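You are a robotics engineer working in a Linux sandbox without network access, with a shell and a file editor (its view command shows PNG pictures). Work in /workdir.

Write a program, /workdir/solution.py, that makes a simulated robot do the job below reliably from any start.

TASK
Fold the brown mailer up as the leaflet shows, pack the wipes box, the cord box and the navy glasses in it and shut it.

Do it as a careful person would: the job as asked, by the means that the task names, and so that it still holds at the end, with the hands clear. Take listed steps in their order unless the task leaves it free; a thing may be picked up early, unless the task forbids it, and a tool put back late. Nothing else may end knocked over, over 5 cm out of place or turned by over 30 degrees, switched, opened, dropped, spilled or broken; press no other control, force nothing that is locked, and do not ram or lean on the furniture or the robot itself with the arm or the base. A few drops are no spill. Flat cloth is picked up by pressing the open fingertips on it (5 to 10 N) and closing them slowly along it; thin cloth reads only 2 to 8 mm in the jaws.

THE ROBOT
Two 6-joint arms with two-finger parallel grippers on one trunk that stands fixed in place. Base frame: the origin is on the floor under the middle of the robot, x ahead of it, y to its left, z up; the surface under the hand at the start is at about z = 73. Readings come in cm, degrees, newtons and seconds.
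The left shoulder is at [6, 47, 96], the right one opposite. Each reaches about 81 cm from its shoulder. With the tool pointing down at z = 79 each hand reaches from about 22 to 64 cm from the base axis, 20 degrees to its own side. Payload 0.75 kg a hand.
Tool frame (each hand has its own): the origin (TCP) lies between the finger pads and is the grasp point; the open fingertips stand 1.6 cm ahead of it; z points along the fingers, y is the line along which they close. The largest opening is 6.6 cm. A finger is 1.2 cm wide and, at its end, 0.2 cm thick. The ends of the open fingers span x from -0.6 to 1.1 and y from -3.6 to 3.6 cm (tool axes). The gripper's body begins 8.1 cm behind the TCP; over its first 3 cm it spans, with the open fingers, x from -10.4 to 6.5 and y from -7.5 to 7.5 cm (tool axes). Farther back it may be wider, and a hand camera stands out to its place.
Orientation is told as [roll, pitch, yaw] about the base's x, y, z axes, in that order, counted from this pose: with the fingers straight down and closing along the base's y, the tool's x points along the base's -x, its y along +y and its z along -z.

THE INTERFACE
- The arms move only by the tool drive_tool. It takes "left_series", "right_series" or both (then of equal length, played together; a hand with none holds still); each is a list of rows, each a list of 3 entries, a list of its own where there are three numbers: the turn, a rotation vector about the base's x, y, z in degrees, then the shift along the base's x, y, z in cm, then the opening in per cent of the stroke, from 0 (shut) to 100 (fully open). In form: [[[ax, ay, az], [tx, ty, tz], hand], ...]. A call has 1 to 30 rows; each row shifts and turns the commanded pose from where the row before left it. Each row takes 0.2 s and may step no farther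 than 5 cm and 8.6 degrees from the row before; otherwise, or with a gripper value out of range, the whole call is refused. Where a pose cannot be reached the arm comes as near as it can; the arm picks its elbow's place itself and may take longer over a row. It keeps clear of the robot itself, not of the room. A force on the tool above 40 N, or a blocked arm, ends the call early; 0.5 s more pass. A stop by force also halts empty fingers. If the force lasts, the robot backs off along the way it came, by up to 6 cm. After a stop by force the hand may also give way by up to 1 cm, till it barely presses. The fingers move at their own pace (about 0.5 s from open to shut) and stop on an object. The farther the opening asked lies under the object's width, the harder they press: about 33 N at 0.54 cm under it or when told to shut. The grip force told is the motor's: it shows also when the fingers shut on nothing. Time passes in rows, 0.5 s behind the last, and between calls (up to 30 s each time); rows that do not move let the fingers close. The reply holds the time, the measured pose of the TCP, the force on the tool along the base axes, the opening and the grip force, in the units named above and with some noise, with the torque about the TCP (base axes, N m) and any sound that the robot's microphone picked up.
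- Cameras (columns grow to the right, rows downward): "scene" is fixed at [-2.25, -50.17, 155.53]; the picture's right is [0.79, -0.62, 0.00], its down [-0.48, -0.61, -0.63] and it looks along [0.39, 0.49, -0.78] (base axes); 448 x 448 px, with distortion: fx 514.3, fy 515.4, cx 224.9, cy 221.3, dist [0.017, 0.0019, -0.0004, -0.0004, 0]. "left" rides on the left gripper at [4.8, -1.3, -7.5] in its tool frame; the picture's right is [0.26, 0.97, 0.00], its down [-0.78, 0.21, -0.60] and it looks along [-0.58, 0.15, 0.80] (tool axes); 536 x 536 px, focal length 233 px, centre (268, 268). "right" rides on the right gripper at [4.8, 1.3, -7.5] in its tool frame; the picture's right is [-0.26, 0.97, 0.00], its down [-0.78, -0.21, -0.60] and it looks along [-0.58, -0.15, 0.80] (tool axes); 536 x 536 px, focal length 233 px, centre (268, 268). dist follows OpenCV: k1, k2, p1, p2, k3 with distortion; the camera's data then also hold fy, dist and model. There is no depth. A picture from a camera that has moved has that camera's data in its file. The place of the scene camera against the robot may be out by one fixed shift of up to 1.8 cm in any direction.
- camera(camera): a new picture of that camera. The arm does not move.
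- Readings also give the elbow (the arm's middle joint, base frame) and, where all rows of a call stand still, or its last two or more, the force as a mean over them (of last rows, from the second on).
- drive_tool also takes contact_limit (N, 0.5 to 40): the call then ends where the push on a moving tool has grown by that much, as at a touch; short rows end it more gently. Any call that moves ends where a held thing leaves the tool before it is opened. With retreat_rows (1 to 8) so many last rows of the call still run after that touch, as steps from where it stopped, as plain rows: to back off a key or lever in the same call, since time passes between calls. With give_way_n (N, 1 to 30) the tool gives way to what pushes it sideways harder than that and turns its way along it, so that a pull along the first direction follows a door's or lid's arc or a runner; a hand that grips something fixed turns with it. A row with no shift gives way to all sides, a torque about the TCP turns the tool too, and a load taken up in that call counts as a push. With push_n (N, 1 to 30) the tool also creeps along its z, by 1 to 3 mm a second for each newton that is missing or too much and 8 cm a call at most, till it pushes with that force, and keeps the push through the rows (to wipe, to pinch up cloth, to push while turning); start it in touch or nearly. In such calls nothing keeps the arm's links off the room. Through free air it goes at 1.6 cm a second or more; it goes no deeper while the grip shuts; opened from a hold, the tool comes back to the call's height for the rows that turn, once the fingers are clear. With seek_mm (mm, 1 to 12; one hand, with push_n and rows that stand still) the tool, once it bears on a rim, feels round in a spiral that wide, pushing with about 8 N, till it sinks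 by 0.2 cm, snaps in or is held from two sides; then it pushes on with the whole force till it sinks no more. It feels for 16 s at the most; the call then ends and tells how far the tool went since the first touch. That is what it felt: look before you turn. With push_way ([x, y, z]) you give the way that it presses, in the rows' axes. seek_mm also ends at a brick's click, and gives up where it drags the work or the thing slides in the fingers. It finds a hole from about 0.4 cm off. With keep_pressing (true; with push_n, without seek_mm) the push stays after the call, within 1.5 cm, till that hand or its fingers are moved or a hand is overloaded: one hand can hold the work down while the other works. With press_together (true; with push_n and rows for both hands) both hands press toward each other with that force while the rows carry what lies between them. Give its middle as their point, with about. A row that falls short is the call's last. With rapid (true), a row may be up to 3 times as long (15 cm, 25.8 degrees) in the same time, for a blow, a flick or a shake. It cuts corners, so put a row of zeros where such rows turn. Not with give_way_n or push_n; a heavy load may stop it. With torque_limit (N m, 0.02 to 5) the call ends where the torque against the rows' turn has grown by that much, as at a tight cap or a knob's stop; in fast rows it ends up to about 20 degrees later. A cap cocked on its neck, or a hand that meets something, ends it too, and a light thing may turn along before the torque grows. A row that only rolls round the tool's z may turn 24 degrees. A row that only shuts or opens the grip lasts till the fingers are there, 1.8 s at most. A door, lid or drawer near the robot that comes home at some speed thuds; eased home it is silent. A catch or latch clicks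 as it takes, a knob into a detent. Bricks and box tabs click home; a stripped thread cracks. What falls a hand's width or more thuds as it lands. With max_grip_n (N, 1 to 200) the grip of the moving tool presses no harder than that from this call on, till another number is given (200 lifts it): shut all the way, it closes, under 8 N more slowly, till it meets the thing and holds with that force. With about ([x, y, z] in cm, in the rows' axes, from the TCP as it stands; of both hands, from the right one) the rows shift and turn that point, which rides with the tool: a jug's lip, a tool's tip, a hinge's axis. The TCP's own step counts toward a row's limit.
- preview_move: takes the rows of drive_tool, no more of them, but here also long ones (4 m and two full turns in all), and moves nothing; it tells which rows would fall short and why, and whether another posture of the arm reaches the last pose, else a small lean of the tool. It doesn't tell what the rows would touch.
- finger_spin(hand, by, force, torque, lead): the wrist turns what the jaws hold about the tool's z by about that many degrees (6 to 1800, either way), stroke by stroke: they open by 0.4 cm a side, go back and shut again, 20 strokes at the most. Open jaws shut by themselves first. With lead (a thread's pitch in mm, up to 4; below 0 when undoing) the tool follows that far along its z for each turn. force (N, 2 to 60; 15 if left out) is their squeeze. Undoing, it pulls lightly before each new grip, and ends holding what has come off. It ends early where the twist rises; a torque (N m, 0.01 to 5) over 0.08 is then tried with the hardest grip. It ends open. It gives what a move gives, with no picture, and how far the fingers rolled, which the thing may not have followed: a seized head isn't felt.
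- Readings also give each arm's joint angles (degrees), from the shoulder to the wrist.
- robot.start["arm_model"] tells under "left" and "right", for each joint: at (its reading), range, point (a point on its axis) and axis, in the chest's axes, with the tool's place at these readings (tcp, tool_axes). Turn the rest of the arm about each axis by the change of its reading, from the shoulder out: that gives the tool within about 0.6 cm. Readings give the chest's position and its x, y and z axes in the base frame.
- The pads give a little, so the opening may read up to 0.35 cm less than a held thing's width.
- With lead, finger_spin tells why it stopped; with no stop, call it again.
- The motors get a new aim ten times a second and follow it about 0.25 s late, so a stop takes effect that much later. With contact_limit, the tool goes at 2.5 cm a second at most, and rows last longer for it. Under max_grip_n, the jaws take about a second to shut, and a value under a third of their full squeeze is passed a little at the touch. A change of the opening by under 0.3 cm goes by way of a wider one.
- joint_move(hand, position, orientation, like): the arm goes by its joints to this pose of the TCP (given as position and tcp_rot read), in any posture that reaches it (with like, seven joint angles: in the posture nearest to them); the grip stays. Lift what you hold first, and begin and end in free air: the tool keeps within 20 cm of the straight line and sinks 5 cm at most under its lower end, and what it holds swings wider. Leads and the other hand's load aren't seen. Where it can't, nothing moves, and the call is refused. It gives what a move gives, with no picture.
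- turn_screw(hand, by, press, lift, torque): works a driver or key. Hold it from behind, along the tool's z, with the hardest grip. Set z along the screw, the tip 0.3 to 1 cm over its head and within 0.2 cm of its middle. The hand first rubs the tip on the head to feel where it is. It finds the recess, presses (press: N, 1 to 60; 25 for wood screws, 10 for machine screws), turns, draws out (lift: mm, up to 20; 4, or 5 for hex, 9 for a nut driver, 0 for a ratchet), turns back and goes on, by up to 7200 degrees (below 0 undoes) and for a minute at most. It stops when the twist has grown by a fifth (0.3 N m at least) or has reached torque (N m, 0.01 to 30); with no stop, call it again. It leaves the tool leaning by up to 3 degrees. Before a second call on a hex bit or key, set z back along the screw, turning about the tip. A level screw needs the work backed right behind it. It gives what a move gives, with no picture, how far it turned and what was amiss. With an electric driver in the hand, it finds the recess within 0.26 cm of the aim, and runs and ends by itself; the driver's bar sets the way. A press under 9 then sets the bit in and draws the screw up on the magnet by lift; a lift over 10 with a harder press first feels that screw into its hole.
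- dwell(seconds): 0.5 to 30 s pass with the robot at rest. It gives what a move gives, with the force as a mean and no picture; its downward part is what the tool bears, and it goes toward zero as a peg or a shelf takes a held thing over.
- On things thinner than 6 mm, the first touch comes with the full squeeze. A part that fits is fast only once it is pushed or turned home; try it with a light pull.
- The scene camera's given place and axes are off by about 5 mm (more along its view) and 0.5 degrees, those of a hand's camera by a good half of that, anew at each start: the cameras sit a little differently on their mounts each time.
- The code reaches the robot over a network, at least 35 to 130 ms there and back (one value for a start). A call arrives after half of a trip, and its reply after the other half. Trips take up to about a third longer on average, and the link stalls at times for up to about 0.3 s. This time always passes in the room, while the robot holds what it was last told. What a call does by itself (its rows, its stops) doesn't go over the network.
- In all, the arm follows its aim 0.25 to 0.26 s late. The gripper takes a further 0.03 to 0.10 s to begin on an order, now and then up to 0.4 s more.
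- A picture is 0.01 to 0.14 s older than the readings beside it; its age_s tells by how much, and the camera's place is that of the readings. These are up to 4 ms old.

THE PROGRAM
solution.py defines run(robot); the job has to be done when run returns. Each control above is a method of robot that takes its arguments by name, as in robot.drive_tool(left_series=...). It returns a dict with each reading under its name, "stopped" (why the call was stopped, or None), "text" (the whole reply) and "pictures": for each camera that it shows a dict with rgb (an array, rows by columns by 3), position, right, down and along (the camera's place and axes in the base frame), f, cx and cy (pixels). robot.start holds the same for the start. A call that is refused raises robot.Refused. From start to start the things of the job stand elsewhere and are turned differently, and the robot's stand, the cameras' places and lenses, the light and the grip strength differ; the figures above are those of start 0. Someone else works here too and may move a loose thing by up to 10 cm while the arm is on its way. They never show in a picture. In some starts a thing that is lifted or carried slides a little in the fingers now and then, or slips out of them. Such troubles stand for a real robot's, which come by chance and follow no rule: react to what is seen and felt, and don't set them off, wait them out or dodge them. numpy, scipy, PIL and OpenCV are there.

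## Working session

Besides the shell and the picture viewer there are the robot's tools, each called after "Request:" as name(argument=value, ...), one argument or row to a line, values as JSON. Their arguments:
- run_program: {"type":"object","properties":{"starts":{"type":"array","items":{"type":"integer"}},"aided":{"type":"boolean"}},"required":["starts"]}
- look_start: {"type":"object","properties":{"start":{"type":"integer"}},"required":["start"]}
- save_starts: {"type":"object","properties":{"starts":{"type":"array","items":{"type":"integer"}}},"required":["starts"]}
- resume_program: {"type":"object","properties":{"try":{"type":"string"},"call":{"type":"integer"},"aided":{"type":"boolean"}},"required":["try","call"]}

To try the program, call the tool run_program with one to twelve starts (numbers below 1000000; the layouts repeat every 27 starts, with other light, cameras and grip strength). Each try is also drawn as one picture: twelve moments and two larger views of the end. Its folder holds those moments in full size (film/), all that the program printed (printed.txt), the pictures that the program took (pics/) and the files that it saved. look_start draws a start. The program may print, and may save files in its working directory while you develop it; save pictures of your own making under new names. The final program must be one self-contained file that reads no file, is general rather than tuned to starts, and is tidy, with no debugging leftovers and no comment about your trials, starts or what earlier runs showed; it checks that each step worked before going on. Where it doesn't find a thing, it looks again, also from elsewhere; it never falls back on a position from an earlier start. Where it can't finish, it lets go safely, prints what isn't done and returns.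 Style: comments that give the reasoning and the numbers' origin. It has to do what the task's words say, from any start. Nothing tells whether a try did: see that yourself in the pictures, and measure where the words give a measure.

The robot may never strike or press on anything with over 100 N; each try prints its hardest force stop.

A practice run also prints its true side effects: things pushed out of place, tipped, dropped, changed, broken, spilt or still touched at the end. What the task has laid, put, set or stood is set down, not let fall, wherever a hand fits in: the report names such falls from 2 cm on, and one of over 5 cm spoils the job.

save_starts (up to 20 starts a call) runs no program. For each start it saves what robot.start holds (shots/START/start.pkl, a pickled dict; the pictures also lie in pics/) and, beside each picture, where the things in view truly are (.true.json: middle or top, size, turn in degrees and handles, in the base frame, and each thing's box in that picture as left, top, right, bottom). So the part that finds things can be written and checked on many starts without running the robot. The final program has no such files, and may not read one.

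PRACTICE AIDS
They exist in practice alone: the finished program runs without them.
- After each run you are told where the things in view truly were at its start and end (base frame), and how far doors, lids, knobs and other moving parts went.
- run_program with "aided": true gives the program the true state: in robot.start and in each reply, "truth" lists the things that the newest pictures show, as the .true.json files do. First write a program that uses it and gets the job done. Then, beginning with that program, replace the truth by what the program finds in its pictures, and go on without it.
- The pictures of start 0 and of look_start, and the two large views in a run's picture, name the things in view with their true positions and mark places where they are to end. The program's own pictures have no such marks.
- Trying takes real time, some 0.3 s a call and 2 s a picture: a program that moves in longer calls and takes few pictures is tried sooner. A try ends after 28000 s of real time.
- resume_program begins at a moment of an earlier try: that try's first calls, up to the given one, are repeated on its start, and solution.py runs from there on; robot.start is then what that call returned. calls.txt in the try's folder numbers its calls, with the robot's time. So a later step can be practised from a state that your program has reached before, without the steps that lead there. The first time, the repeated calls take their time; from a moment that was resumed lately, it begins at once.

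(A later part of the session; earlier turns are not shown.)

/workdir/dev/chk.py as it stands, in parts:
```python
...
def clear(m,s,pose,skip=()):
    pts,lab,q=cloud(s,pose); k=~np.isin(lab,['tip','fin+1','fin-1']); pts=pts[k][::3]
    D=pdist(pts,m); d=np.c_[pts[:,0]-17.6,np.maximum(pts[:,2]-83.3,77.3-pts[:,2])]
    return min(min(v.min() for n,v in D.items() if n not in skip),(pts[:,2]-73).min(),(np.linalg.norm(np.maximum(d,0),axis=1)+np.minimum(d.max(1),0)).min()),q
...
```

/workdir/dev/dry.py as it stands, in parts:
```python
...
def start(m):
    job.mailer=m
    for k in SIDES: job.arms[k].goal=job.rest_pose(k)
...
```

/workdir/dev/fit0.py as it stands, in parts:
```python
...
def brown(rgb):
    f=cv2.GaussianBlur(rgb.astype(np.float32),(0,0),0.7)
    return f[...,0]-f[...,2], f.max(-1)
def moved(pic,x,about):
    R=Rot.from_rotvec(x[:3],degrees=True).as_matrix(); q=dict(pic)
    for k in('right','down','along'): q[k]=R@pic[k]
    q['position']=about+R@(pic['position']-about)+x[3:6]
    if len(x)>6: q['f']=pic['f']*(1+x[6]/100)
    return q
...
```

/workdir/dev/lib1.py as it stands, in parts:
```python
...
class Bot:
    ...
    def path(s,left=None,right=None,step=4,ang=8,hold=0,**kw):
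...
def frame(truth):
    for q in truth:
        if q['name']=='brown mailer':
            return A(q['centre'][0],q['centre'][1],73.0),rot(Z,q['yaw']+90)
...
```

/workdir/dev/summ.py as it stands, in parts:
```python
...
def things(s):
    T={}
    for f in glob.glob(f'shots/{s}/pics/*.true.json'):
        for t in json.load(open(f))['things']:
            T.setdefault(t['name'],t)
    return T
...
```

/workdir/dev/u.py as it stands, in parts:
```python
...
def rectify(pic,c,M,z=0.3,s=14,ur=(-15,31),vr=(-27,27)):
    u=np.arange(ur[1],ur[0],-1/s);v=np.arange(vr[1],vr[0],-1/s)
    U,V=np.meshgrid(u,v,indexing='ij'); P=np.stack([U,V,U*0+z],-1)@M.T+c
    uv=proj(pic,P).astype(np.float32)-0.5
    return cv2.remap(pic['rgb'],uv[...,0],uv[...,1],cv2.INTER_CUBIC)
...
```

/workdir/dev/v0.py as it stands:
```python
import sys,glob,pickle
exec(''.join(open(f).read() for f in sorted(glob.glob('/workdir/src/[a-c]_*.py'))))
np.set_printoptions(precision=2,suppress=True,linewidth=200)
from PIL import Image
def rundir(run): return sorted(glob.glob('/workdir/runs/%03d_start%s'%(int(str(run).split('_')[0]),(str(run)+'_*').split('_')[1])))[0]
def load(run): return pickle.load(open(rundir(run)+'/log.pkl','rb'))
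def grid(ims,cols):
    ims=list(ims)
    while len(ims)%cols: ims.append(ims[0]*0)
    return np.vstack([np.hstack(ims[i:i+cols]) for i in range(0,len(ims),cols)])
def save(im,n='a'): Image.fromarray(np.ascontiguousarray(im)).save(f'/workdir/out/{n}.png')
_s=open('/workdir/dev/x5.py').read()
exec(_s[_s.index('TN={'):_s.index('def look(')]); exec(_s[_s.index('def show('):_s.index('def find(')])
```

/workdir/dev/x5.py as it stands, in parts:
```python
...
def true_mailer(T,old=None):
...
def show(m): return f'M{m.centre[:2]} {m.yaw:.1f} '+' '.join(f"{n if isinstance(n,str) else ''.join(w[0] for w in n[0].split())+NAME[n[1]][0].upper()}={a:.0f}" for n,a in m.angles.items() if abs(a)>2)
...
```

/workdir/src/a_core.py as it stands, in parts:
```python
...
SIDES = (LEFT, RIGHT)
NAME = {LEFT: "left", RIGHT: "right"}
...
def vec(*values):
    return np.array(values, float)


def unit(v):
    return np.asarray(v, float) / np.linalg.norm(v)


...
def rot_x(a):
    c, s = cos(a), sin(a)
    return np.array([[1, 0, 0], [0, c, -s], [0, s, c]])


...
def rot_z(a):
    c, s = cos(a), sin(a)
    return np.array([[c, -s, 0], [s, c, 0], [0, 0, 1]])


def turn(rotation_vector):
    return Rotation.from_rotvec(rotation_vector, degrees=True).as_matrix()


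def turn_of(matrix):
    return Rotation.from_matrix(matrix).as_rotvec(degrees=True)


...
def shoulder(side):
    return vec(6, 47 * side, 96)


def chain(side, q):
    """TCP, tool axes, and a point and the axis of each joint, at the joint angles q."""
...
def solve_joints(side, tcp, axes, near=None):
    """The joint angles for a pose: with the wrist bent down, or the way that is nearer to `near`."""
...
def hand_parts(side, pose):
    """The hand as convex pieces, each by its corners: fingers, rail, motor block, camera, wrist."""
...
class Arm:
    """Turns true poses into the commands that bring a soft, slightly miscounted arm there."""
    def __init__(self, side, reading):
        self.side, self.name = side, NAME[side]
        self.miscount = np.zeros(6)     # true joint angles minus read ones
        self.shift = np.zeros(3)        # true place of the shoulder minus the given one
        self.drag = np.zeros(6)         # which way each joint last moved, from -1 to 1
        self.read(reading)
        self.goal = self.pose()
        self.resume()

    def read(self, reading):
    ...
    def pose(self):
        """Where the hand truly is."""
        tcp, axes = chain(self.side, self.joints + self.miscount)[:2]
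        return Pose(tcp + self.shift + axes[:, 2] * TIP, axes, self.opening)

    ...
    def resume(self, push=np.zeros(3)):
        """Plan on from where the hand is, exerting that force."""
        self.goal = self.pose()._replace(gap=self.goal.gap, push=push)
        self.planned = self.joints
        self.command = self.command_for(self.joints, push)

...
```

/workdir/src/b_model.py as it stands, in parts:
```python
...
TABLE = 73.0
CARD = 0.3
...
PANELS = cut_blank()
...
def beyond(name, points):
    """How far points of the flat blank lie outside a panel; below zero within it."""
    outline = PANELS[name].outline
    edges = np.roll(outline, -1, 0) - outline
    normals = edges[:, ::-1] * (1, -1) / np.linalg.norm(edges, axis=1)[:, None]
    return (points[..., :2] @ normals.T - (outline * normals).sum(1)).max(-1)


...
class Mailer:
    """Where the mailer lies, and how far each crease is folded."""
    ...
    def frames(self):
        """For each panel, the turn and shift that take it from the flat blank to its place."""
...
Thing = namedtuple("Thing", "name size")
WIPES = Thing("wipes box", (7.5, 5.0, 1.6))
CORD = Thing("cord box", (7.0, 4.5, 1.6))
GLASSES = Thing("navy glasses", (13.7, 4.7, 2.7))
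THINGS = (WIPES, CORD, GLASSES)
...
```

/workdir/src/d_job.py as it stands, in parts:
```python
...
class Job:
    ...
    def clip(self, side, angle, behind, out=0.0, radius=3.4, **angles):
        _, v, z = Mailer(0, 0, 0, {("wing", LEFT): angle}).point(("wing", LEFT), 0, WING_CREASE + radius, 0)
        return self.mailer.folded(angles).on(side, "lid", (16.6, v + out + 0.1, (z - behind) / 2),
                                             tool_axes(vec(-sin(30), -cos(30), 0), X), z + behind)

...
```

View /workdir/out/a.png

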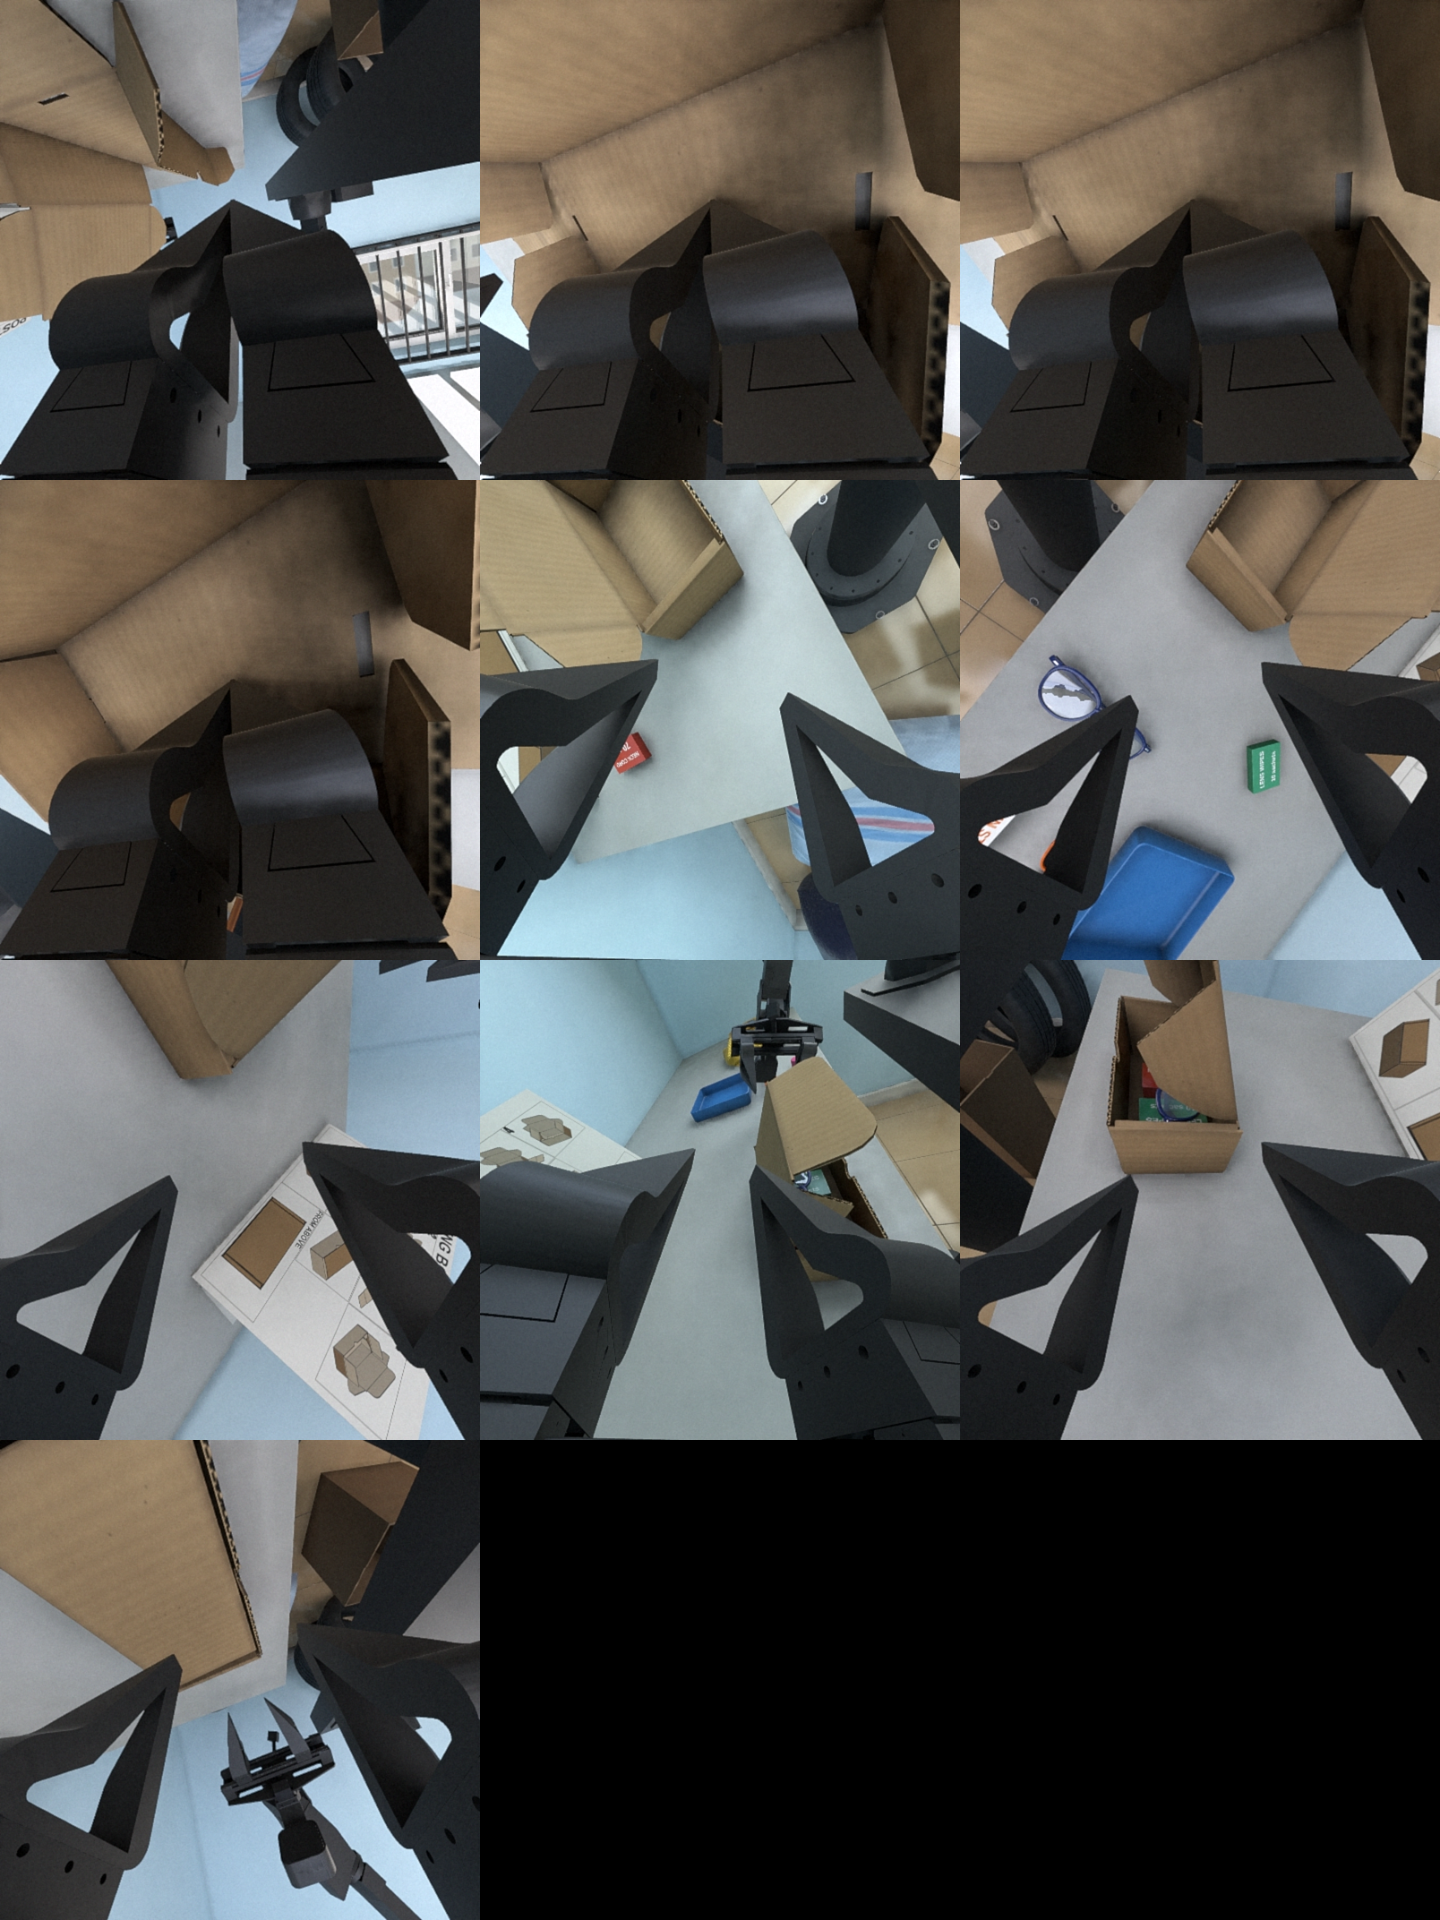

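```bash
cd /workdir && python3 - <<'E'
exec(open('dev/v0.py').read())
import json
ims=[]; ALL={}
for s in range(27):
    T={}
    for f in glob.glob(f'shots/{s}/pics/*.true.json'):
        j=json.load(open(f)); j=j if isinstance(j,list) else j.get('things',j)
        T.update({q['name']:q for q in j})
    ALL[s]=T
    m=true_mailer(T); S=2.6; im=np.full((170,280,3),255,np.uint8)
    P=lambda p:np.c_[(50-p[:,1])*S,(75-p[:,0])*S].round().astype(np.int32)
    for n,(A,o) in m.frames().items():
        O=PANELS[n].outline; cv2.fillPoly(im,[P(np.c_[O,O[:,0]*0]@A.T+o)],(215,185,140))
    for n,(A,o) in Mailer(36,0,0).frames().items():
        O=PANELS[n].outline; cv2.polylines(im,[P(np.c_[O,O[:,0]*0]@A.T+o)],True,(150,150,150))
    for n,q in T.items():
        if 'mailer' in n or 'temple' in n or 'size' not in q or 'centre' not in q: continue
        c=np.array([(1,1,0),(1,-1,0),(-1,-1,0),(-1,1,0)])*vec(*q['size'])/2@rot_z(q['yaw']).T+q['centre']
        cv2.fillPoly(im,[P(c)],{'wipes box':(0,160,0),'cord box':(220,0,0),'navy glasses':(0,0,140)}.get(n,(255,140,0)))
    for k in SIDES: cv2.circle(im,tuple(P(shoulder(k)[None])[0].tolist()),int(59.5*S),(200,200,255))
    cv2.putText(im,str(s),(3,160),0,.5,(0,0,0)); im[-1]=0; im[:,-1]=0; ims.append(im)
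pickle.dump(ALL,open('dev/layouts.pkl','wb'))
save(grid(ims,5))
E
```

```text
(no output)
```

View /workdir/out/a.png

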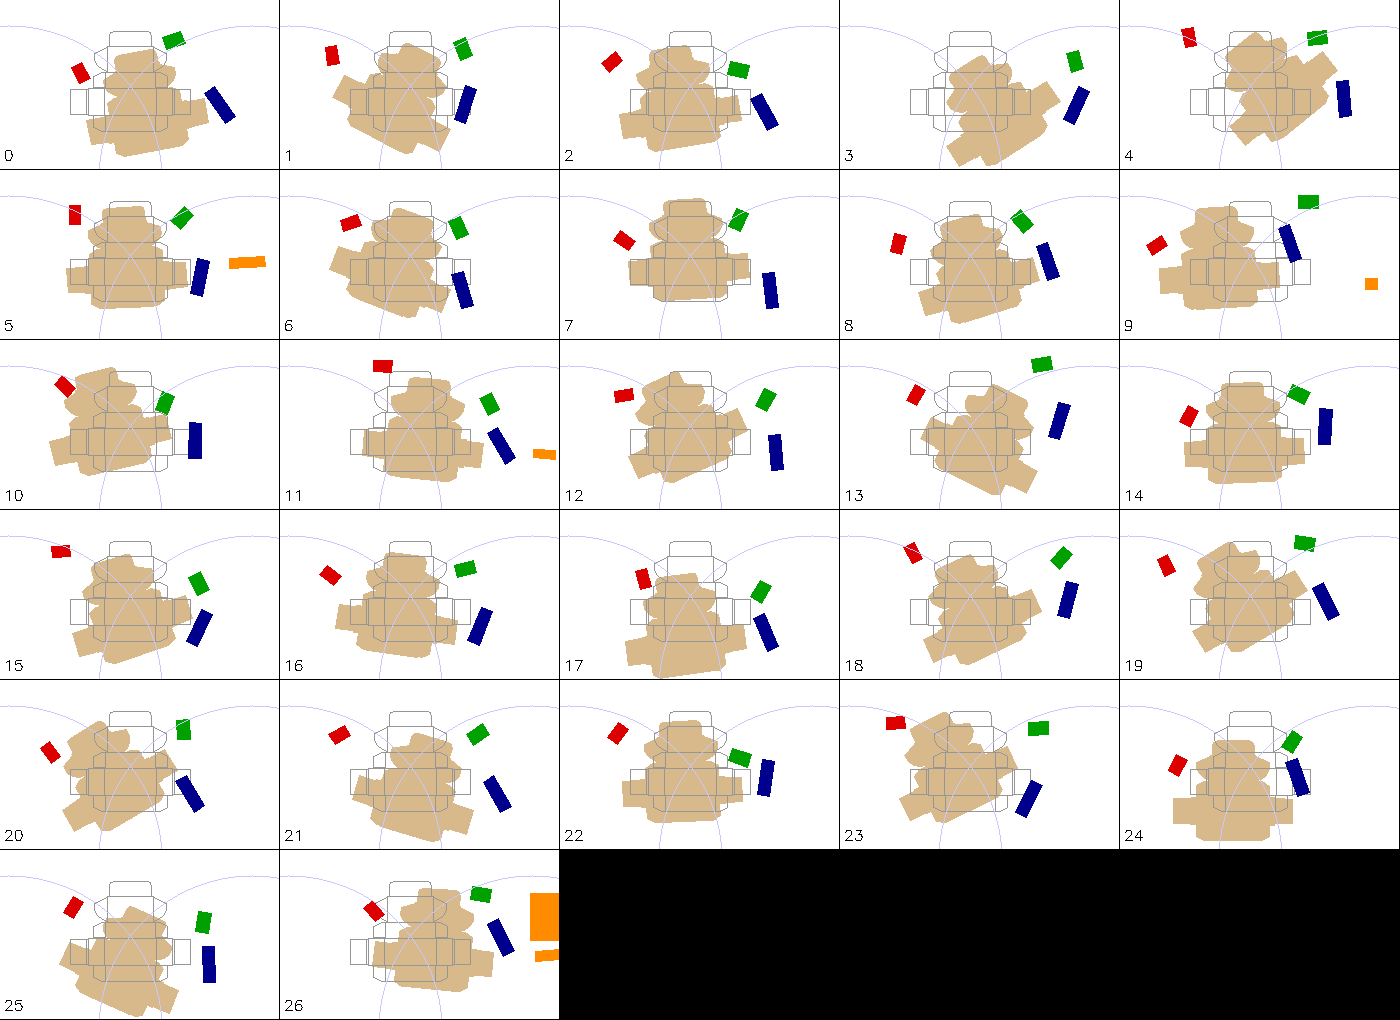

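```bash
cd /workdir && python3 - <<'E'
exec(open('dev/v0.py').read())
np.set_printoptions(precision=4)
for k in SIDES:
    P=[];A=[]
    for s in range(27):
        S=pickle.load(open(f'shots/{s}/start.pkl','rb')); a=Arm(k,S); p=S['pictures'][NAME[k]]
        P.append((p['position']-a.read_tcp)@a.read_axes); A.append(turn_of(a.read_axes.T@np.column_stack([p['right'],p['down'],p['along']])))
    print(np.mean(P,0),np.std(P,0),np.mean(A,0),np.std(A,0), Rotation.from_rotvec(np.mean(A,0),degrees=True).as_euler('ZXZ',degrees=True))
print(p['right'],p['position'])
E
python3 - <<'E'
import sys; sys.path.insert(0,'/workdir/dev')
import os; os.chdir('/workdir/dev')
from u import *
from fit0 import moved
D=pickle.load(open('cal.pkl','rb')); D=[d for d in D if d['run']=='8_5' and d['m']<.35 and d['cnt']>100]
L=load('8_5'); c,M=frame(L[0]['truth']); c=A(33.8,1.34,73)
st=[]
for d in D:
    p=moved(d['pic'],d['x'],d['p']); im=rectify(p,c,M,s=24,ur=(-13,29),vr=(-25,25)).astype(np.float32)
    bad=cv2.dilate(cv2.morphologyEx((im.max(-1)<70).astype(np.uint8),cv2.MORPH_OPEN,np.ones((15,15))),np.ones((25,25)))>0
    im[bad]=np.nan; st.append(im)
im=np.nan_to_num(np.nanmedian(st,0)).astype(np.uint8)
G={}; exec(open('/workdir/src/a_core.py').read()+open('/workdir/src/b_model.py').read(),G)
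for n,p in G['PANELS'].items():
    if isinstance(n,tuple) and n[1]==-1: continue
    O=p.outline; cv2.polylines(im,[(np.c_[(25-O[:,1])*24,(29-O[:,0])*24]*8).round().astype(np.int32)],True,(0,0,255),1,cv2.LINE_AA,3)
save(im)
E
```

```text
[ 4.8174 -1.2758 -7.4721] [0.0623 0.0614 0.012 ] [-31.1521 -23.9888  72.4511] [0.0493 0.0621 0.0498] [-104.8102   36.6346  179.9933]
[ 4.8224  1.2779 -7.4407] [0.0427 0.0399 0.0224] [-25.6744 -33.3819 100.7972] [0.0577 0.0662 0.064 ] [-75.1465  36.6393 179.982 ]
[ 0.2511  0.9679 -0.012 ] [ 44.44 -33.26 103.67]Traceback (most recent call last):
  File "<stdin>", line 9, in <module>
  File "/workdir/dev/u.py", line 17, in rectify
    return cv2.remap(pic['rgb'],uv[...,0],uv[...,1],cv2.INTER_CUBIC)
                     ~~~^^^^^^^
KeyError: 'rgb'
```

View /workdir/out/a.png

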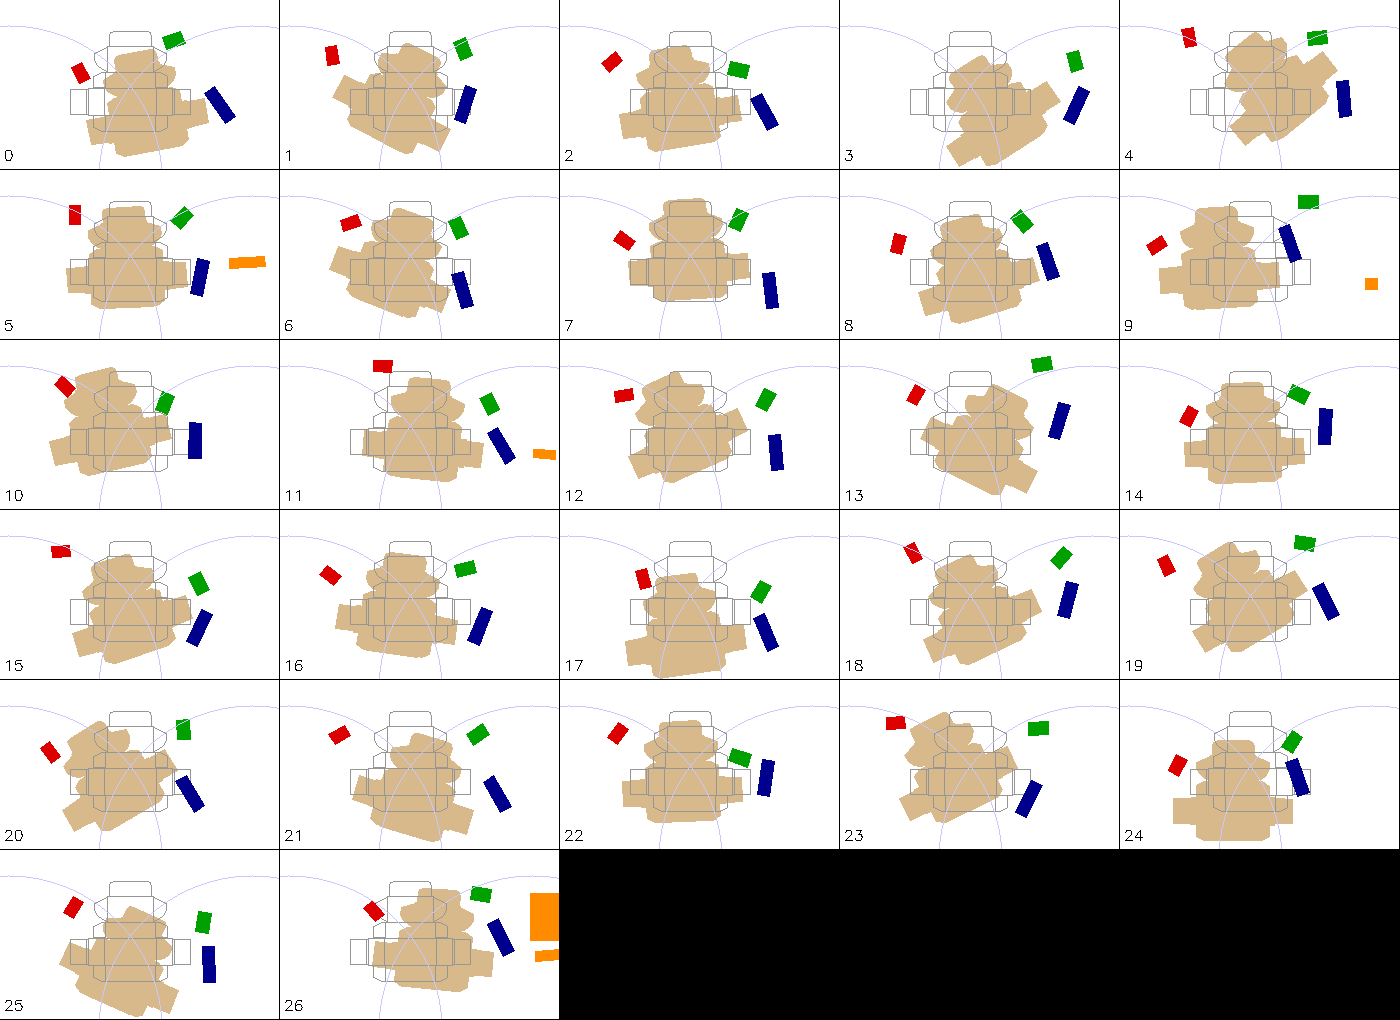

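```bash
cd /workdir && cat > src/c1_view.py <<'E'


# ---------------------------------------------------------------- pictures
# Only the hands' cameras are used: an arm often hides the table from the scene camera.

Edges = namedtuple("Edges", "panel points pixels normals")


def mount(side):
    """The given place and axes (right, down, along) of a hand's camera in its tool frame."""
    return vec(4.82, -1.28 * side, -7.46), rot_z(-90 - 14.83 * side) @ rot_x(36.64) @ rot_z(180)


def sample(image, pixels):
    """The image at fractional pixels; zero outside it."""
    flat = pixels.reshape(-1, pixels.shape[-2], 2).astype(np.float32)
    return cv2.remap(image, flat, None, cv2.INTER_LINEAR).reshape(pixels.shape[:-1] + image.shape[2:])


def paint(image, pixels, value=1):
    """Fill the convex hull of the pixels."""
    corners = cv2.convexHull(np.round(np.clip(pixels, -4000, 4000) * 8).astype(np.int32))
    cv2.fillConvexPoly(image, corners, value, shift=3)


def grown(mask, radius):
    return cv2.dilate(mask.astype(np.uint8), cv2.getStructuringElement(cv2.MORPH_ELLIPSE, (2 * radius + 1,) * 2)) > 0


def lattice(xs, ys, z):
    return np.stack([*np.meshgrid(xs, ys, indexing="ij"), np.full((len(xs), len(ys)), z)], -1)


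class View:
    """A picture from a hand's camera, and where that camera truly stood."""

    def __init__(self, arm, picture, other):
        self.arm, self.focal, self.middle = arm, picture["f"], vec(picture["cx"], picture["cy"]) - 0.5
        place, axes = mount(arm.side)
        tool = np.column_stack([picture[name] for name in ("right", "down", "along")]) @ axes.T
        self.joints = solve_joints(arm.side, picture["position"] - tool @ place, tool, arm.joints)
        self.settle(arm.miscount, arm.shift, arm.askew)
        self.rgb = cv2.GaussianBlur(picture["rgb"].astype(np.float32), (0, 0), 0.7)
        self.brown = self.rgb[..., 0] - self.rgb[..., 2]
        joints = chain(other.side, other.joints + other.miscount)[2]
        cube = np.array(list(itertools.product((-3.0, 3.0), repeat=3)))
        limbs = [np.vstack([a + cube, b + cube]) for a, b in (joints[1:3], joints[2:4])]
        hidden = np.zeros(self.brown.shape, np.uint8)
        for part in (*hand_parts(arm.side, arm.pose())[:2], *hand_parts(other.side, other.pose()), *limbs):
            self.paint(hidden, part)
        hidden[[0, -1]] = hidden[:, [0, -1]] = 1
        self.clear = (~grown(hidden, 6)).astype(np.float32)

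    def settle(self, miscount, shift, askew):
        tcp, tool = chain(self.arm.side, self.joints + miscount)[:2]
        place, axes = mount(self.arm.side)
        self.place, self.axes = tcp + shift + tool @ (place + askew[3:]), tool @ turn(askew[:3]) @ axes

    def project(self, points):
        seen = (points - self.place) @ self.axes
        return self.middle + self.focal * seen[..., :2] / np.maximum(seen[..., 2:], 0.01)

    def paint(self, image, corners, value=1):
        """Draw a convex body, without the part that lies behind the lens."""
        depth = (corners - self.place) @ self.axes[:, 2] - 1.0
        if depth.max() <= 0:
            return
        if depth.min() < 0:
            a, b = np.nonzero((depth[:, None] > 0) & (depth <= 0))
            cuts = corners[a] + (corners[b] - corners[a]) * (depth[a] / (depth[a] - depth[b]))[:, None]
            corners = np.vstack([corners[depth > 0], cuts])
        scale = len(image) / len(self.brown)
        paint(image, (self.project(corners) + 0.5) * scale - 0.5, value)

    def colours(self):
        """Logarithms of red, green and blue against those of the bare table."""
        return np.log((self.rgb + 4) / (self.arm.grey + 4)).astype(np.float32)

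    def card(self):
        """From 1 where the picture shows card to -1 where it does not; 0 where an arm hides it."""
        red, _, blue = np.moveaxis(self.colours(), -1, 0)
        # Card is 0.45 to 0.7 redder than the table on this scale, in light and in shade.
        return np.clip(np.minimum(red - blue - 0.25, 1.1 - red + blue) / 0.1, -1, 1) * self.clear

    def edges(self, points, along, outward, reach):
        """Near each point of an outline, the pixel where the brown ends, and how sharply it does."""
        pixels = self.project(points)
        tangents = self.project(points + 0.1 * along) - pixels
        tangents /= np.linalg.norm(tangents, axis=1)[:, None] + 1e-9
        normals = tangents[:, ::-1] * (-1, 1)
        normals *= np.sign(((self.project(points + 0.1 * outward) - pixels) * normals).sum(1))[:, None]
        steps = np.arange(-reach - 1, reach + 1.01, 0.25)
        lines = pixels[:, None] + normals[:, None] * steps[:, None]
        profile = np.mean([sample(self.brown, lines + k * tangents[:, None]) for k in (-1.5, 0, 1.5)], 0)
        fall = profile[:, :-8] - profile[:, 8:]
        found = pixels + normals * steps[4:-4][fall.argmax(1)][:, None]
        return found, normals, fall.max(1) * sample(self.clear, found) * sample(self.clear, pixels)


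def rim(spacing=0.5):
    """Points along the panels' outlines: the panel's number, the point, its outward normal, and
    whether the table lies beside it on the flat blank."""
    rows = []
    for number, panel in enumerate(PANELS.values()):
        for a, b in zip(panel.outline, np.roll(panel.outline, -1, 0)):
            count = int(np.linalg.norm(b - a) / spacing)
            rows += [(number, *(a + (b - a) * (k + 0.5) / count), 0, *unit(b - a)[::-1] * (1, -1), 0) for k in range(count)]
    rows = np.array(rows)
    points, normals = rows[:, 1:4], rows[:, 4:]
    bare = np.min([beyond(name, points + normals * out) for name in PANELS for out in (0.3, 0.8)], 0) > 0.2
    return rows[:, 0].astype(int), points, normals, bare


RIM_PANEL, RIM_POINT, RIM_NORMAL, RIM_BARE = rim()


def spot_blank(view):
    """Where the flat blank fits best on the table as one picture shows it, and how much of it is seen."""
    cell, half = 0.8, 38
    xs, ys = np.arange(-15, 85, cell), np.arange(-60, 60, cell)
    seen = sample(view.card(), view.project(lattice(xs, ys, TABLE + CARD)))
    shape = np.zeros((2 * half + 1,) * 2, np.uint8)
    for panel in PANELS.values():
        paint(shape, panel.outline[:, ::-1] / cell + half)
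    # Only a band on either side of the outline counts, for the floor is brown as well.
    stencil = (grown(shape == 0, 4) & (shape > 0)).astype(np.float32) - (grown(shape, 4) & (shape == 0))
    stencil += 0.3 * shape
    best = []
    for yaw in range(-90, 90, 3):
        turned = cv2.warpAffine(stencil, cv2.getRotationMatrix2D((half, half), yaw, 1), stencil.shape)
        _, score, _, (column, row) = cv2.minMaxLoc(cv2.matchTemplate(seen, turned, cv2.TM_CCORR))
        best.append((score / abs(stencil).sum(), xs[row + half], ys[column + half], yaw))
    score, *place = max(best)
    return Mailer(*place), score


def trace_blank(view):
    """Match the flat blank's outline in a picture whose own place is in doubt."""
    mailer, score = spot_blank(view)
    if score < 0.15:
        return None
    flat, outward = RIM_POINT[RIM_BARE] + CARD * Z, RIM_NORMAL[RIM_BARE]

    def placed(error):
        axes = turn(error[:3])
        return axes @ mailer.axes, view.place + axes @ (mailer.centre - view.place) + error[3:]

    def misses(error):
        axes, origin = placed(error)
        return np.r_[((view.project(flat[good] @ axes.T + origin) - pixels[good]) * normals[good]).sum(1), 0.1 * error]

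    error = np.zeros(6)
    for reach in (16, 12, 8, 5, 3, 3):
        axes, origin = placed(error)
        pixels, normals, fall = view.edges(flat @ axes.T + origin, np.cross(outward, Z) @ axes.T, outward @ axes.T, reach)
        good = fall > 6
        if good.sum() < 50:
            return None
        error = least_squares(misses, error, loss="cauchy", f_scale=reach / 5).x
    if np.median(abs(misses(error))) > 0.6:
        return None
    return mailer, Edges(0, flat[good], pixels[good], normals[good])


def table_grey(views):
    """The colour of the bare table to one camera: the commonest that is about neutral."""
    points = lattice(np.arange(28, 66), np.arange(-36, 30), TABLE)
    rgb = np.vstack([sample(view.rgb * view.clear[..., None], view.project(points)).reshape(-1, 3) for view in views])
    rgb = rgb[rgb.min(1) > 50]
    warmth = np.log(rgb[:, 0] / rgb[:, 2])
    return np.median(rgb[abs(warmth - np.percentile(warmth, 20)) < 0.12], 0)


def calibrate(views):
    """Find the arms' miscounts, the cameras' seats and the flat blank's place from pictures of it."""
    arms = list(dict.fromkeys(view.arm for view in views))
    for arm in arms:
        arm.grey = table_grey([view for view in views if view.arm is arm])
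    traces = {view: trace for view in views if (trace := trace_blank(view))}
    if not traces:
        return None
    # How far each is to be expected off: six joints, the shoulder, the camera's turn and place.
    doubt = np.tile(np.r_[1, 1, 1, 3, 2, 2.5, [0.4] * 3, [0.25] * 3, [0.2] * 3], len(arms))

    def misses(unknown):
        mailer, found = Mailer(*unknown[:3]), []
        for view, (_, edges) in traces.items():
            view.settle(*np.split(unknown[3:].reshape(len(arms), -1)[arms.index(view.arm)], (6, 9)))
            found.append(((view.project(edges.points @ mailer.axes.T + mailer.centre) - edges.pixels) * edges.normals).sum(1))
        return found

    first = np.median([(*mailer.centre[:2], mailer.yaw) for mailer, _ in traces.values()], 0)
    unknown = np.r_[first, 0 * doubt]
    for scale in (5.0, 0.6):
        unknown = least_squares(lambda x: np.concatenate([*misses(x), np.tile(x[3:] / doubt * 0.2, 25)]),
                                unknown, loss="cauchy", f_scale=scale).x
    agreeing = [view.arm for view, miss in zip(traces, misses(unknown)) if np.median(abs(miss)) < 0.9]
    DEV(locals())
    if any(agreeing.count(arm) < 0.3 * len(views) for arm in arms):
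        return None
    for arm, values in zip(arms, unknown[3:].reshape(len(arms), -1)):
        arm.miscount, arm.shift, arm.askew = np.split(values, (6, 9))
        arm.resume()
    for view in views:
        view.settle(view.arm.miscount, view.arm.shift, view.arm.askew)
    return Mailer(*unknown[:3])
E
python3 - <<'E'
s=open('src/a_core.py').read()
s=s.replace("""        self.drag = np.zeros(6)         # which""","""        self.askew = np.zeros(6)        # turn and shift of the camera on its mount
        self.grey = np.full(3, 140.0)   # the bare table's colour to that camera
        self.drag = np.zeros(6)         # which""")
open('src/a_core.py','w').write(s)
E
cat >> dev/v0.py <<'E'
LOC={}
def DEV(l): LOC.update(l)
def views_of(L,arms=None):
    arms=arms or {k:Arm(k,L[0]) for k in SIDES}; V=[]
    for r in L:
        if r['kind'] not in('camera','cam'):
            for a in arms.values(): a.read(r)
        else:
            for k in SIDES:
                if NAME[k] in r['pictures']: V.append(View(arms[k],r['pictures'][NAME[k]],arms[-k])); V[-1].n=r['n']
    return arms,V
E
python3 - <<'E'
exec(open('dev/v0.py').read())
import time
for run in ('8_5','8_32','8_22'):
    L=load(run); arms,V=views_of(L)
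    for sub in (V,V[:18],V[18:36]):
        for a in arms.values(): a.miscount=a.miscount*0;a.shift=a.shift*0;a.askew=a.askew*0
        for v in sub: v.settle(np.zeros(6),np.zeros(3),np.zeros(6))
        t=time.time(); m=calibrate(sub); print(run,len(sub),len(LOC['traces']),len(LOC['agreeing']),round(time.time()-t,1),m and show(m),show(true_mailer({q['name']:q for q in L[0]['truth']})))
        print('  ',np.array([np.median(abs(x)) for x in LOC['misses'](LOC['unknown'])])[:24])
        for a in arms.values(): print('  ',a.miscount,a.shift,a.askew,a.grey)
E
```

```text
Traceback (most recent call last):
  File "<stdin>", line 4, in <module>
  File "<string>", line 23, in views_of
NameError: name 'View' is not defined
```

```bash
cd /workdir && mv src/c1_view.py src/c_1view.py && cat > dev/t1.py <<'E'
exec(open('dev/v0.py').read())
import time
for run in ('8_5','8_32','8_22'):
    L=load(run); arms,V=views_of(L)
    for sub in (V,V[:18],V[18:36]):
        for a in arms.values(): a.miscount=a.miscount*0;a.shift=a.shift*0;a.askew=a.askew*0
        for v in sub: v.settle(np.zeros(6),np.zeros(3),np.zeros(6))
        t=time.time(); m=calibrate(sub); print(run,len(sub),len(LOC['traces']),len(LOC['agreeing']),round(time.time()-t,1),m and show(m),show(true_mailer({q['name']:q for q in L[0]['truth']})))
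        print('  ',np.array([np.median(abs(x)) for x in LOC['misses'](LOC['unknown'])])[:24])
        for a in arms.values(): print('  ',a.miscount,a.shift,a.askew,a.grey)
E
python3 dev/t1.py
```

```text
8_5 44 43 43 7.3 M[33.97  1.44] 3.0  M[33.78  1.35] 2.9 
   [0.35 0.33 0.33 0.71 0.77 0.39 0.37 0.32 0.32 0.4  0.75 0.63 0.44 0.51 0.51 0.52 0.32 0.48 0.48 0.41 0.35 0.43 0.49 0.44]
   [-0.59  0.32 -0.09  2.06 -0.56 -1.44] [-0.01 -0.07  0.19] [-0.21 -0.02  0.    0.08 -0.15 -0.13] [138.59 152.06 153.81]
   [ 0.53  0.37 -0.48 -1.49 -0.09  0.82] [0.01 0.07 0.  ] [ 0.05  0.23 -0.02  0.03  0.22 -0.04] [141.49 144.75 147.69]
8_5 18 18 18 2.8 M[34.17  1.39] 3.0  M[33.78  1.35] 2.9 
   [0.36 0.35 0.36 0.6  0.62 0.41 0.32 0.25 0.3  0.39 0.52 0.59 0.46 0.56 0.54 0.52 0.24 0.52]
   [-0.4   0.42 -0.21  2.1  -0.56 -1.28] [-0.01 -0.19  0.24] [-0.16  0.04 -0.01  0.06 -0.07 -0.13] [138.25 152.09 153.69]
   [ 0.26  0.26 -0.36 -1.51 -0.1   0.59] [ 0.01  0.19 -0.02] [-0.09  0.23 -0.    0.06  0.1  -0.06] [140.73 143.99 146.96]
8_5 18 17 17 2.8 M[34.03  1.47] 3.0  M[33.78  1.35] 2.9 
   [0.37 0.43 0.31 0.47 0.41 0.45 0.42 0.38 0.44 0.43 0.46 0.59 0.32 0.3  0.43 0.38 0.32]
   [-0.59  0.49 -0.2   2.09 -0.57 -1.41] [-0.   -0.05  0.25] [-0.27 -0.1   0.    0.13 -0.15 -0.16] [137.82 150.88 152.61]
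   [ 0.58  0.53 -0.63 -1.55 -0.1   0.88] [0.   0.05 0.06] [ 0.14  0.2  -0.02  0.04  0.22 -0.02] [139.9  142.98 145.9 ]
8_32 44 42 41 8.2 M[33.98  1.45] 3.0  M[33.79  1.34] 2.9 
   [  0.34   0.38   0.39   0.58   0.64   0.36   0.45   0.34   0.34   0.31   0.74   0.68   0.42   0.41   0.4  205.47   0.32   0.37   0.43   0.45   0.32   0.44   0.42   0.41]
   [-0.65  0.23 -0.05  2.06 -0.56 -1.29] [-0.01 -0.17  0.12] [-0.22  0.1  -0.02  0.25 -0.02 -0.25] [172.2  181.61 186.77]
   [ 0.49  0.36 -0.4  -1.46 -0.13  0.83] [0.01 0.17 0.02] [-0.26  0.34 -0.03 -0.16  0.27  0.17] [124.89 130.89 129.77]
8_32 18 18 17 3.3 M[34.13  1.36] 3.0  M[33.79  1.34] 2.9 
   [  0.4    0.33   0.36   0.51   0.47   0.31   0.43   0.24   0.27   0.35   0.51   0.47   0.36   0.39   0.4  204.93   0.27   0.4 ]
   [-0.54  0.41 -0.23  2.12 -0.56 -1.18] [-0.03 -0.29  0.23] [-0.22  0.11 -0.03  0.27  0.05 -0.2 ] [170.54 180.04 185.29]
   [ 0.24  0.21 -0.23 -1.54 -0.12  0.64] [ 0.03  0.29 -0.05] [-0.31  0.3  -0.02 -0.13  0.21  0.1 ] [124.   129.93 129.  ]
8_32 18 16 16 2.8 M[34.06  1.44] 3.0  M[33.79  1.34] 2.9 
   [0.36 0.4  0.33 0.39 0.37 0.41 0.34 0.26 0.45 0.39 0.4  0.38 0.26 0.26 0.35 0.35]
   [-0.63  0.41 -0.21  2.09 -0.56 -1.24] [-0.01 -0.12  0.18] [-0.26  0.06 -0.02  0.27 -0.02 -0.27] [171.15 180.38 185.59]
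   [ 0.51  0.56 -0.62 -1.5  -0.12  0.87] [0.01 0.12 0.1 ] [-0.2   0.32 -0.03 -0.16  0.27  0.2 ] [122.22 127.93 126.66]
8_22 44 41 39 6.8 M[32.36  2.69] 1.9  M[32.2  3. ] 2.2 
   [ 0.42  0.33  0.58  0.51  0.63  0.35  0.46  0.31 92.7   0.4   0.63  0.37  0.39  0.36  0.31  0.39  0.36  0.4   0.63  0.32  0.41  0.52  0.21  0.3 ]
   [ 0.04  0.13 -0.52 -2.57 -1.16 -2.61] [0.02 0.01 0.01] [ 0.27 -0.17 -0.03  0.39 -0.   -0.16] [158.53 169.35 172.27]
   [ 0.13  0.24 -0.09 -1.61  0.65  3.8 ] [-0.02 -0.01  0.07] [-0.23 -0.1   0.03  0.25  0.1  -0.22] [143.29 148.75 153.04]
8_22 18 16 15 2.7 M[31.94  2.85] 2.4  M[32.2  3. ] 2.2 
   [ 0.31  0.3   0.28  0.4   0.53  0.38  0.35  0.2  92.18  0.32  0.44  0.38  0.37  0.41  0.27  0.34]
   [ 0.06 -0.99  0.72 -2.76 -1.44 -2.89] [ 0.05 -0.04 -0.23] [ 0.28 -0.08 -0.01  0.41 -0.22 -0.11] [155.52 166.42 168.96]
   [ 0.49  0.22  0.04 -1.62  0.59  3.63] [-0.05  0.04  0.1 ] [-0.27 -0.12  0.03  0.27  0.06 -0.25] [143.15 148.73 153.16]
8_22 18 17 17 3.4 M[32.41  2.64] 1.9  M[32.2  3. ] 2.2 
   [0.34 0.36 0.54 0.26 0.4  0.41 0.22 0.33 0.39 0.3  0.48 0.45 0.38 0.36 0.28 0.31 0.33]
   [-0.03  0.37 -0.7  -2.64 -1.24 -2.57] [0.01 0.07 0.19] [ 0.3  -0.16 -0.04  0.41  0.05 -0.08] [159.46 170.08 173.1 ]
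   [ 0.16  0.33 -0.18 -1.68  0.65  3.88] [-0.01 -0.07  0.13] [-0.17 -0.13  0.02  0.27  0.11 -0.17] [142.5  147.81 152.04]
```

```bash
cd /workdir && cat > dev/t2.py <<'E'
exec(open('dev/v0.py').read())
import warnings; warnings.simplefilter('ignore')
st=[]; RES={}
for run in ('8_5','8_32','8_22'):
    L=load(run); arms,V=views_of(L); m=calibrate(V)
    for (v,(_,e)),miss in zip(LOC['traces'].items(),LOC['misses'](LOC['unknown'])):
        if np.median(abs(miss))>1: continue
        for p,px,n,d in zip(e.points,e.pixels,e.normals,miss):
            i=np.argmin(abs(RIM_POINT[:,:2]-p[:2]).sum(1)); w=m.axes@p+m.centre
            sc=(v.project(w+0.1*m.axes@RIM_NORMAL[i])-v.project(w))@n/0.1; facing=(v.place-w)@(m.axes@RIM_NORMAL[i])/(v.place-w)[2]
            RES.setdefault(i,[]).append((-d/sc,facing,sc,-d))
        if run=='8_22': continue
        for sg in (1,-1):
            P=lattice(np.arange(29,-13,-1/30),sg*np.arange(25,-1,-1/30),0.3)@m.axes.T+m.centre; px=v.project(P)
            im=sample(v.rgb,px); sc=np.linalg.norm(np.gradient(px,axis=0),axis=2)*30; im[(sample(v.clear,px)<1)|(sc<8)]=np.nan; st.append(im.astype(np.float16))
im=np.nan_to_num(np.nanmean(np.array(st[:120]),0,dtype=np.float32)).astype(np.uint8); raw=im.copy()
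for n,p in PANELS.items():
    O=p.outline; cv2.polylines(im,[(np.c_[(25-O[:,1])*30,(29-O[:,0])*30]*8).round().astype(np.int32)],True,(0,0,255),1,cv2.LINE_AA,3)
for i,r in RES.items():
    p=RIM_POINT[i]; q=p+RIM_NORMAL[i]*np.median(np.array(r)[:,0])*10
    f=lambda p:(int((25-abs(p[1]))*30),int((29-p[0])*30)); cv2.line(im,f(p),f(q),(255,0,0) if p[1]>0 else (0,150,0),1)
save(np.hstack([im,raw[:,::-1]]))
A=np.vstack([np.c_[np.array(r)[:,0]-np.median(np.array(r)[:,0]),np.array(r)[:,1:]] for r in RES.values()])
for lo,hi in zip((-9,-1,-.5,-.2,0,.2,.5,1),(-1,-.5,-.2,0,.2,.5,1,9)):
    k=(A[:,1]>lo)&(A[:,1]<hi); print(lo,hi,k.sum(),np.percentile(A[k,0],(10,25,50,75,90)))
E
python3 dev/t2.py
```

```text
-9 -1 8203 [-0.14 -0.06 -0.    0.06  0.12]
-1 -0.5 3173 [-0.06 -0.03  0.    0.03  0.06]
-0.5 -0.2 1755 [-0.06 -0.03 -0.    0.02  0.04]
-0.2 0 1452 [-0.07 -0.04 -0.01  0.02  0.04]
0 0.2 1191 [-0.07 -0.04 -0.01  0.01  0.04]
0.2 0.5 1818 [-0.05 -0.03  0.    0.03  0.06]
0.5 1 1471 [-0.07 -0.02  0.01  0.04  0.07]
1 9 589 [-0.02  0.02  0.05  0.1   0.17]
```

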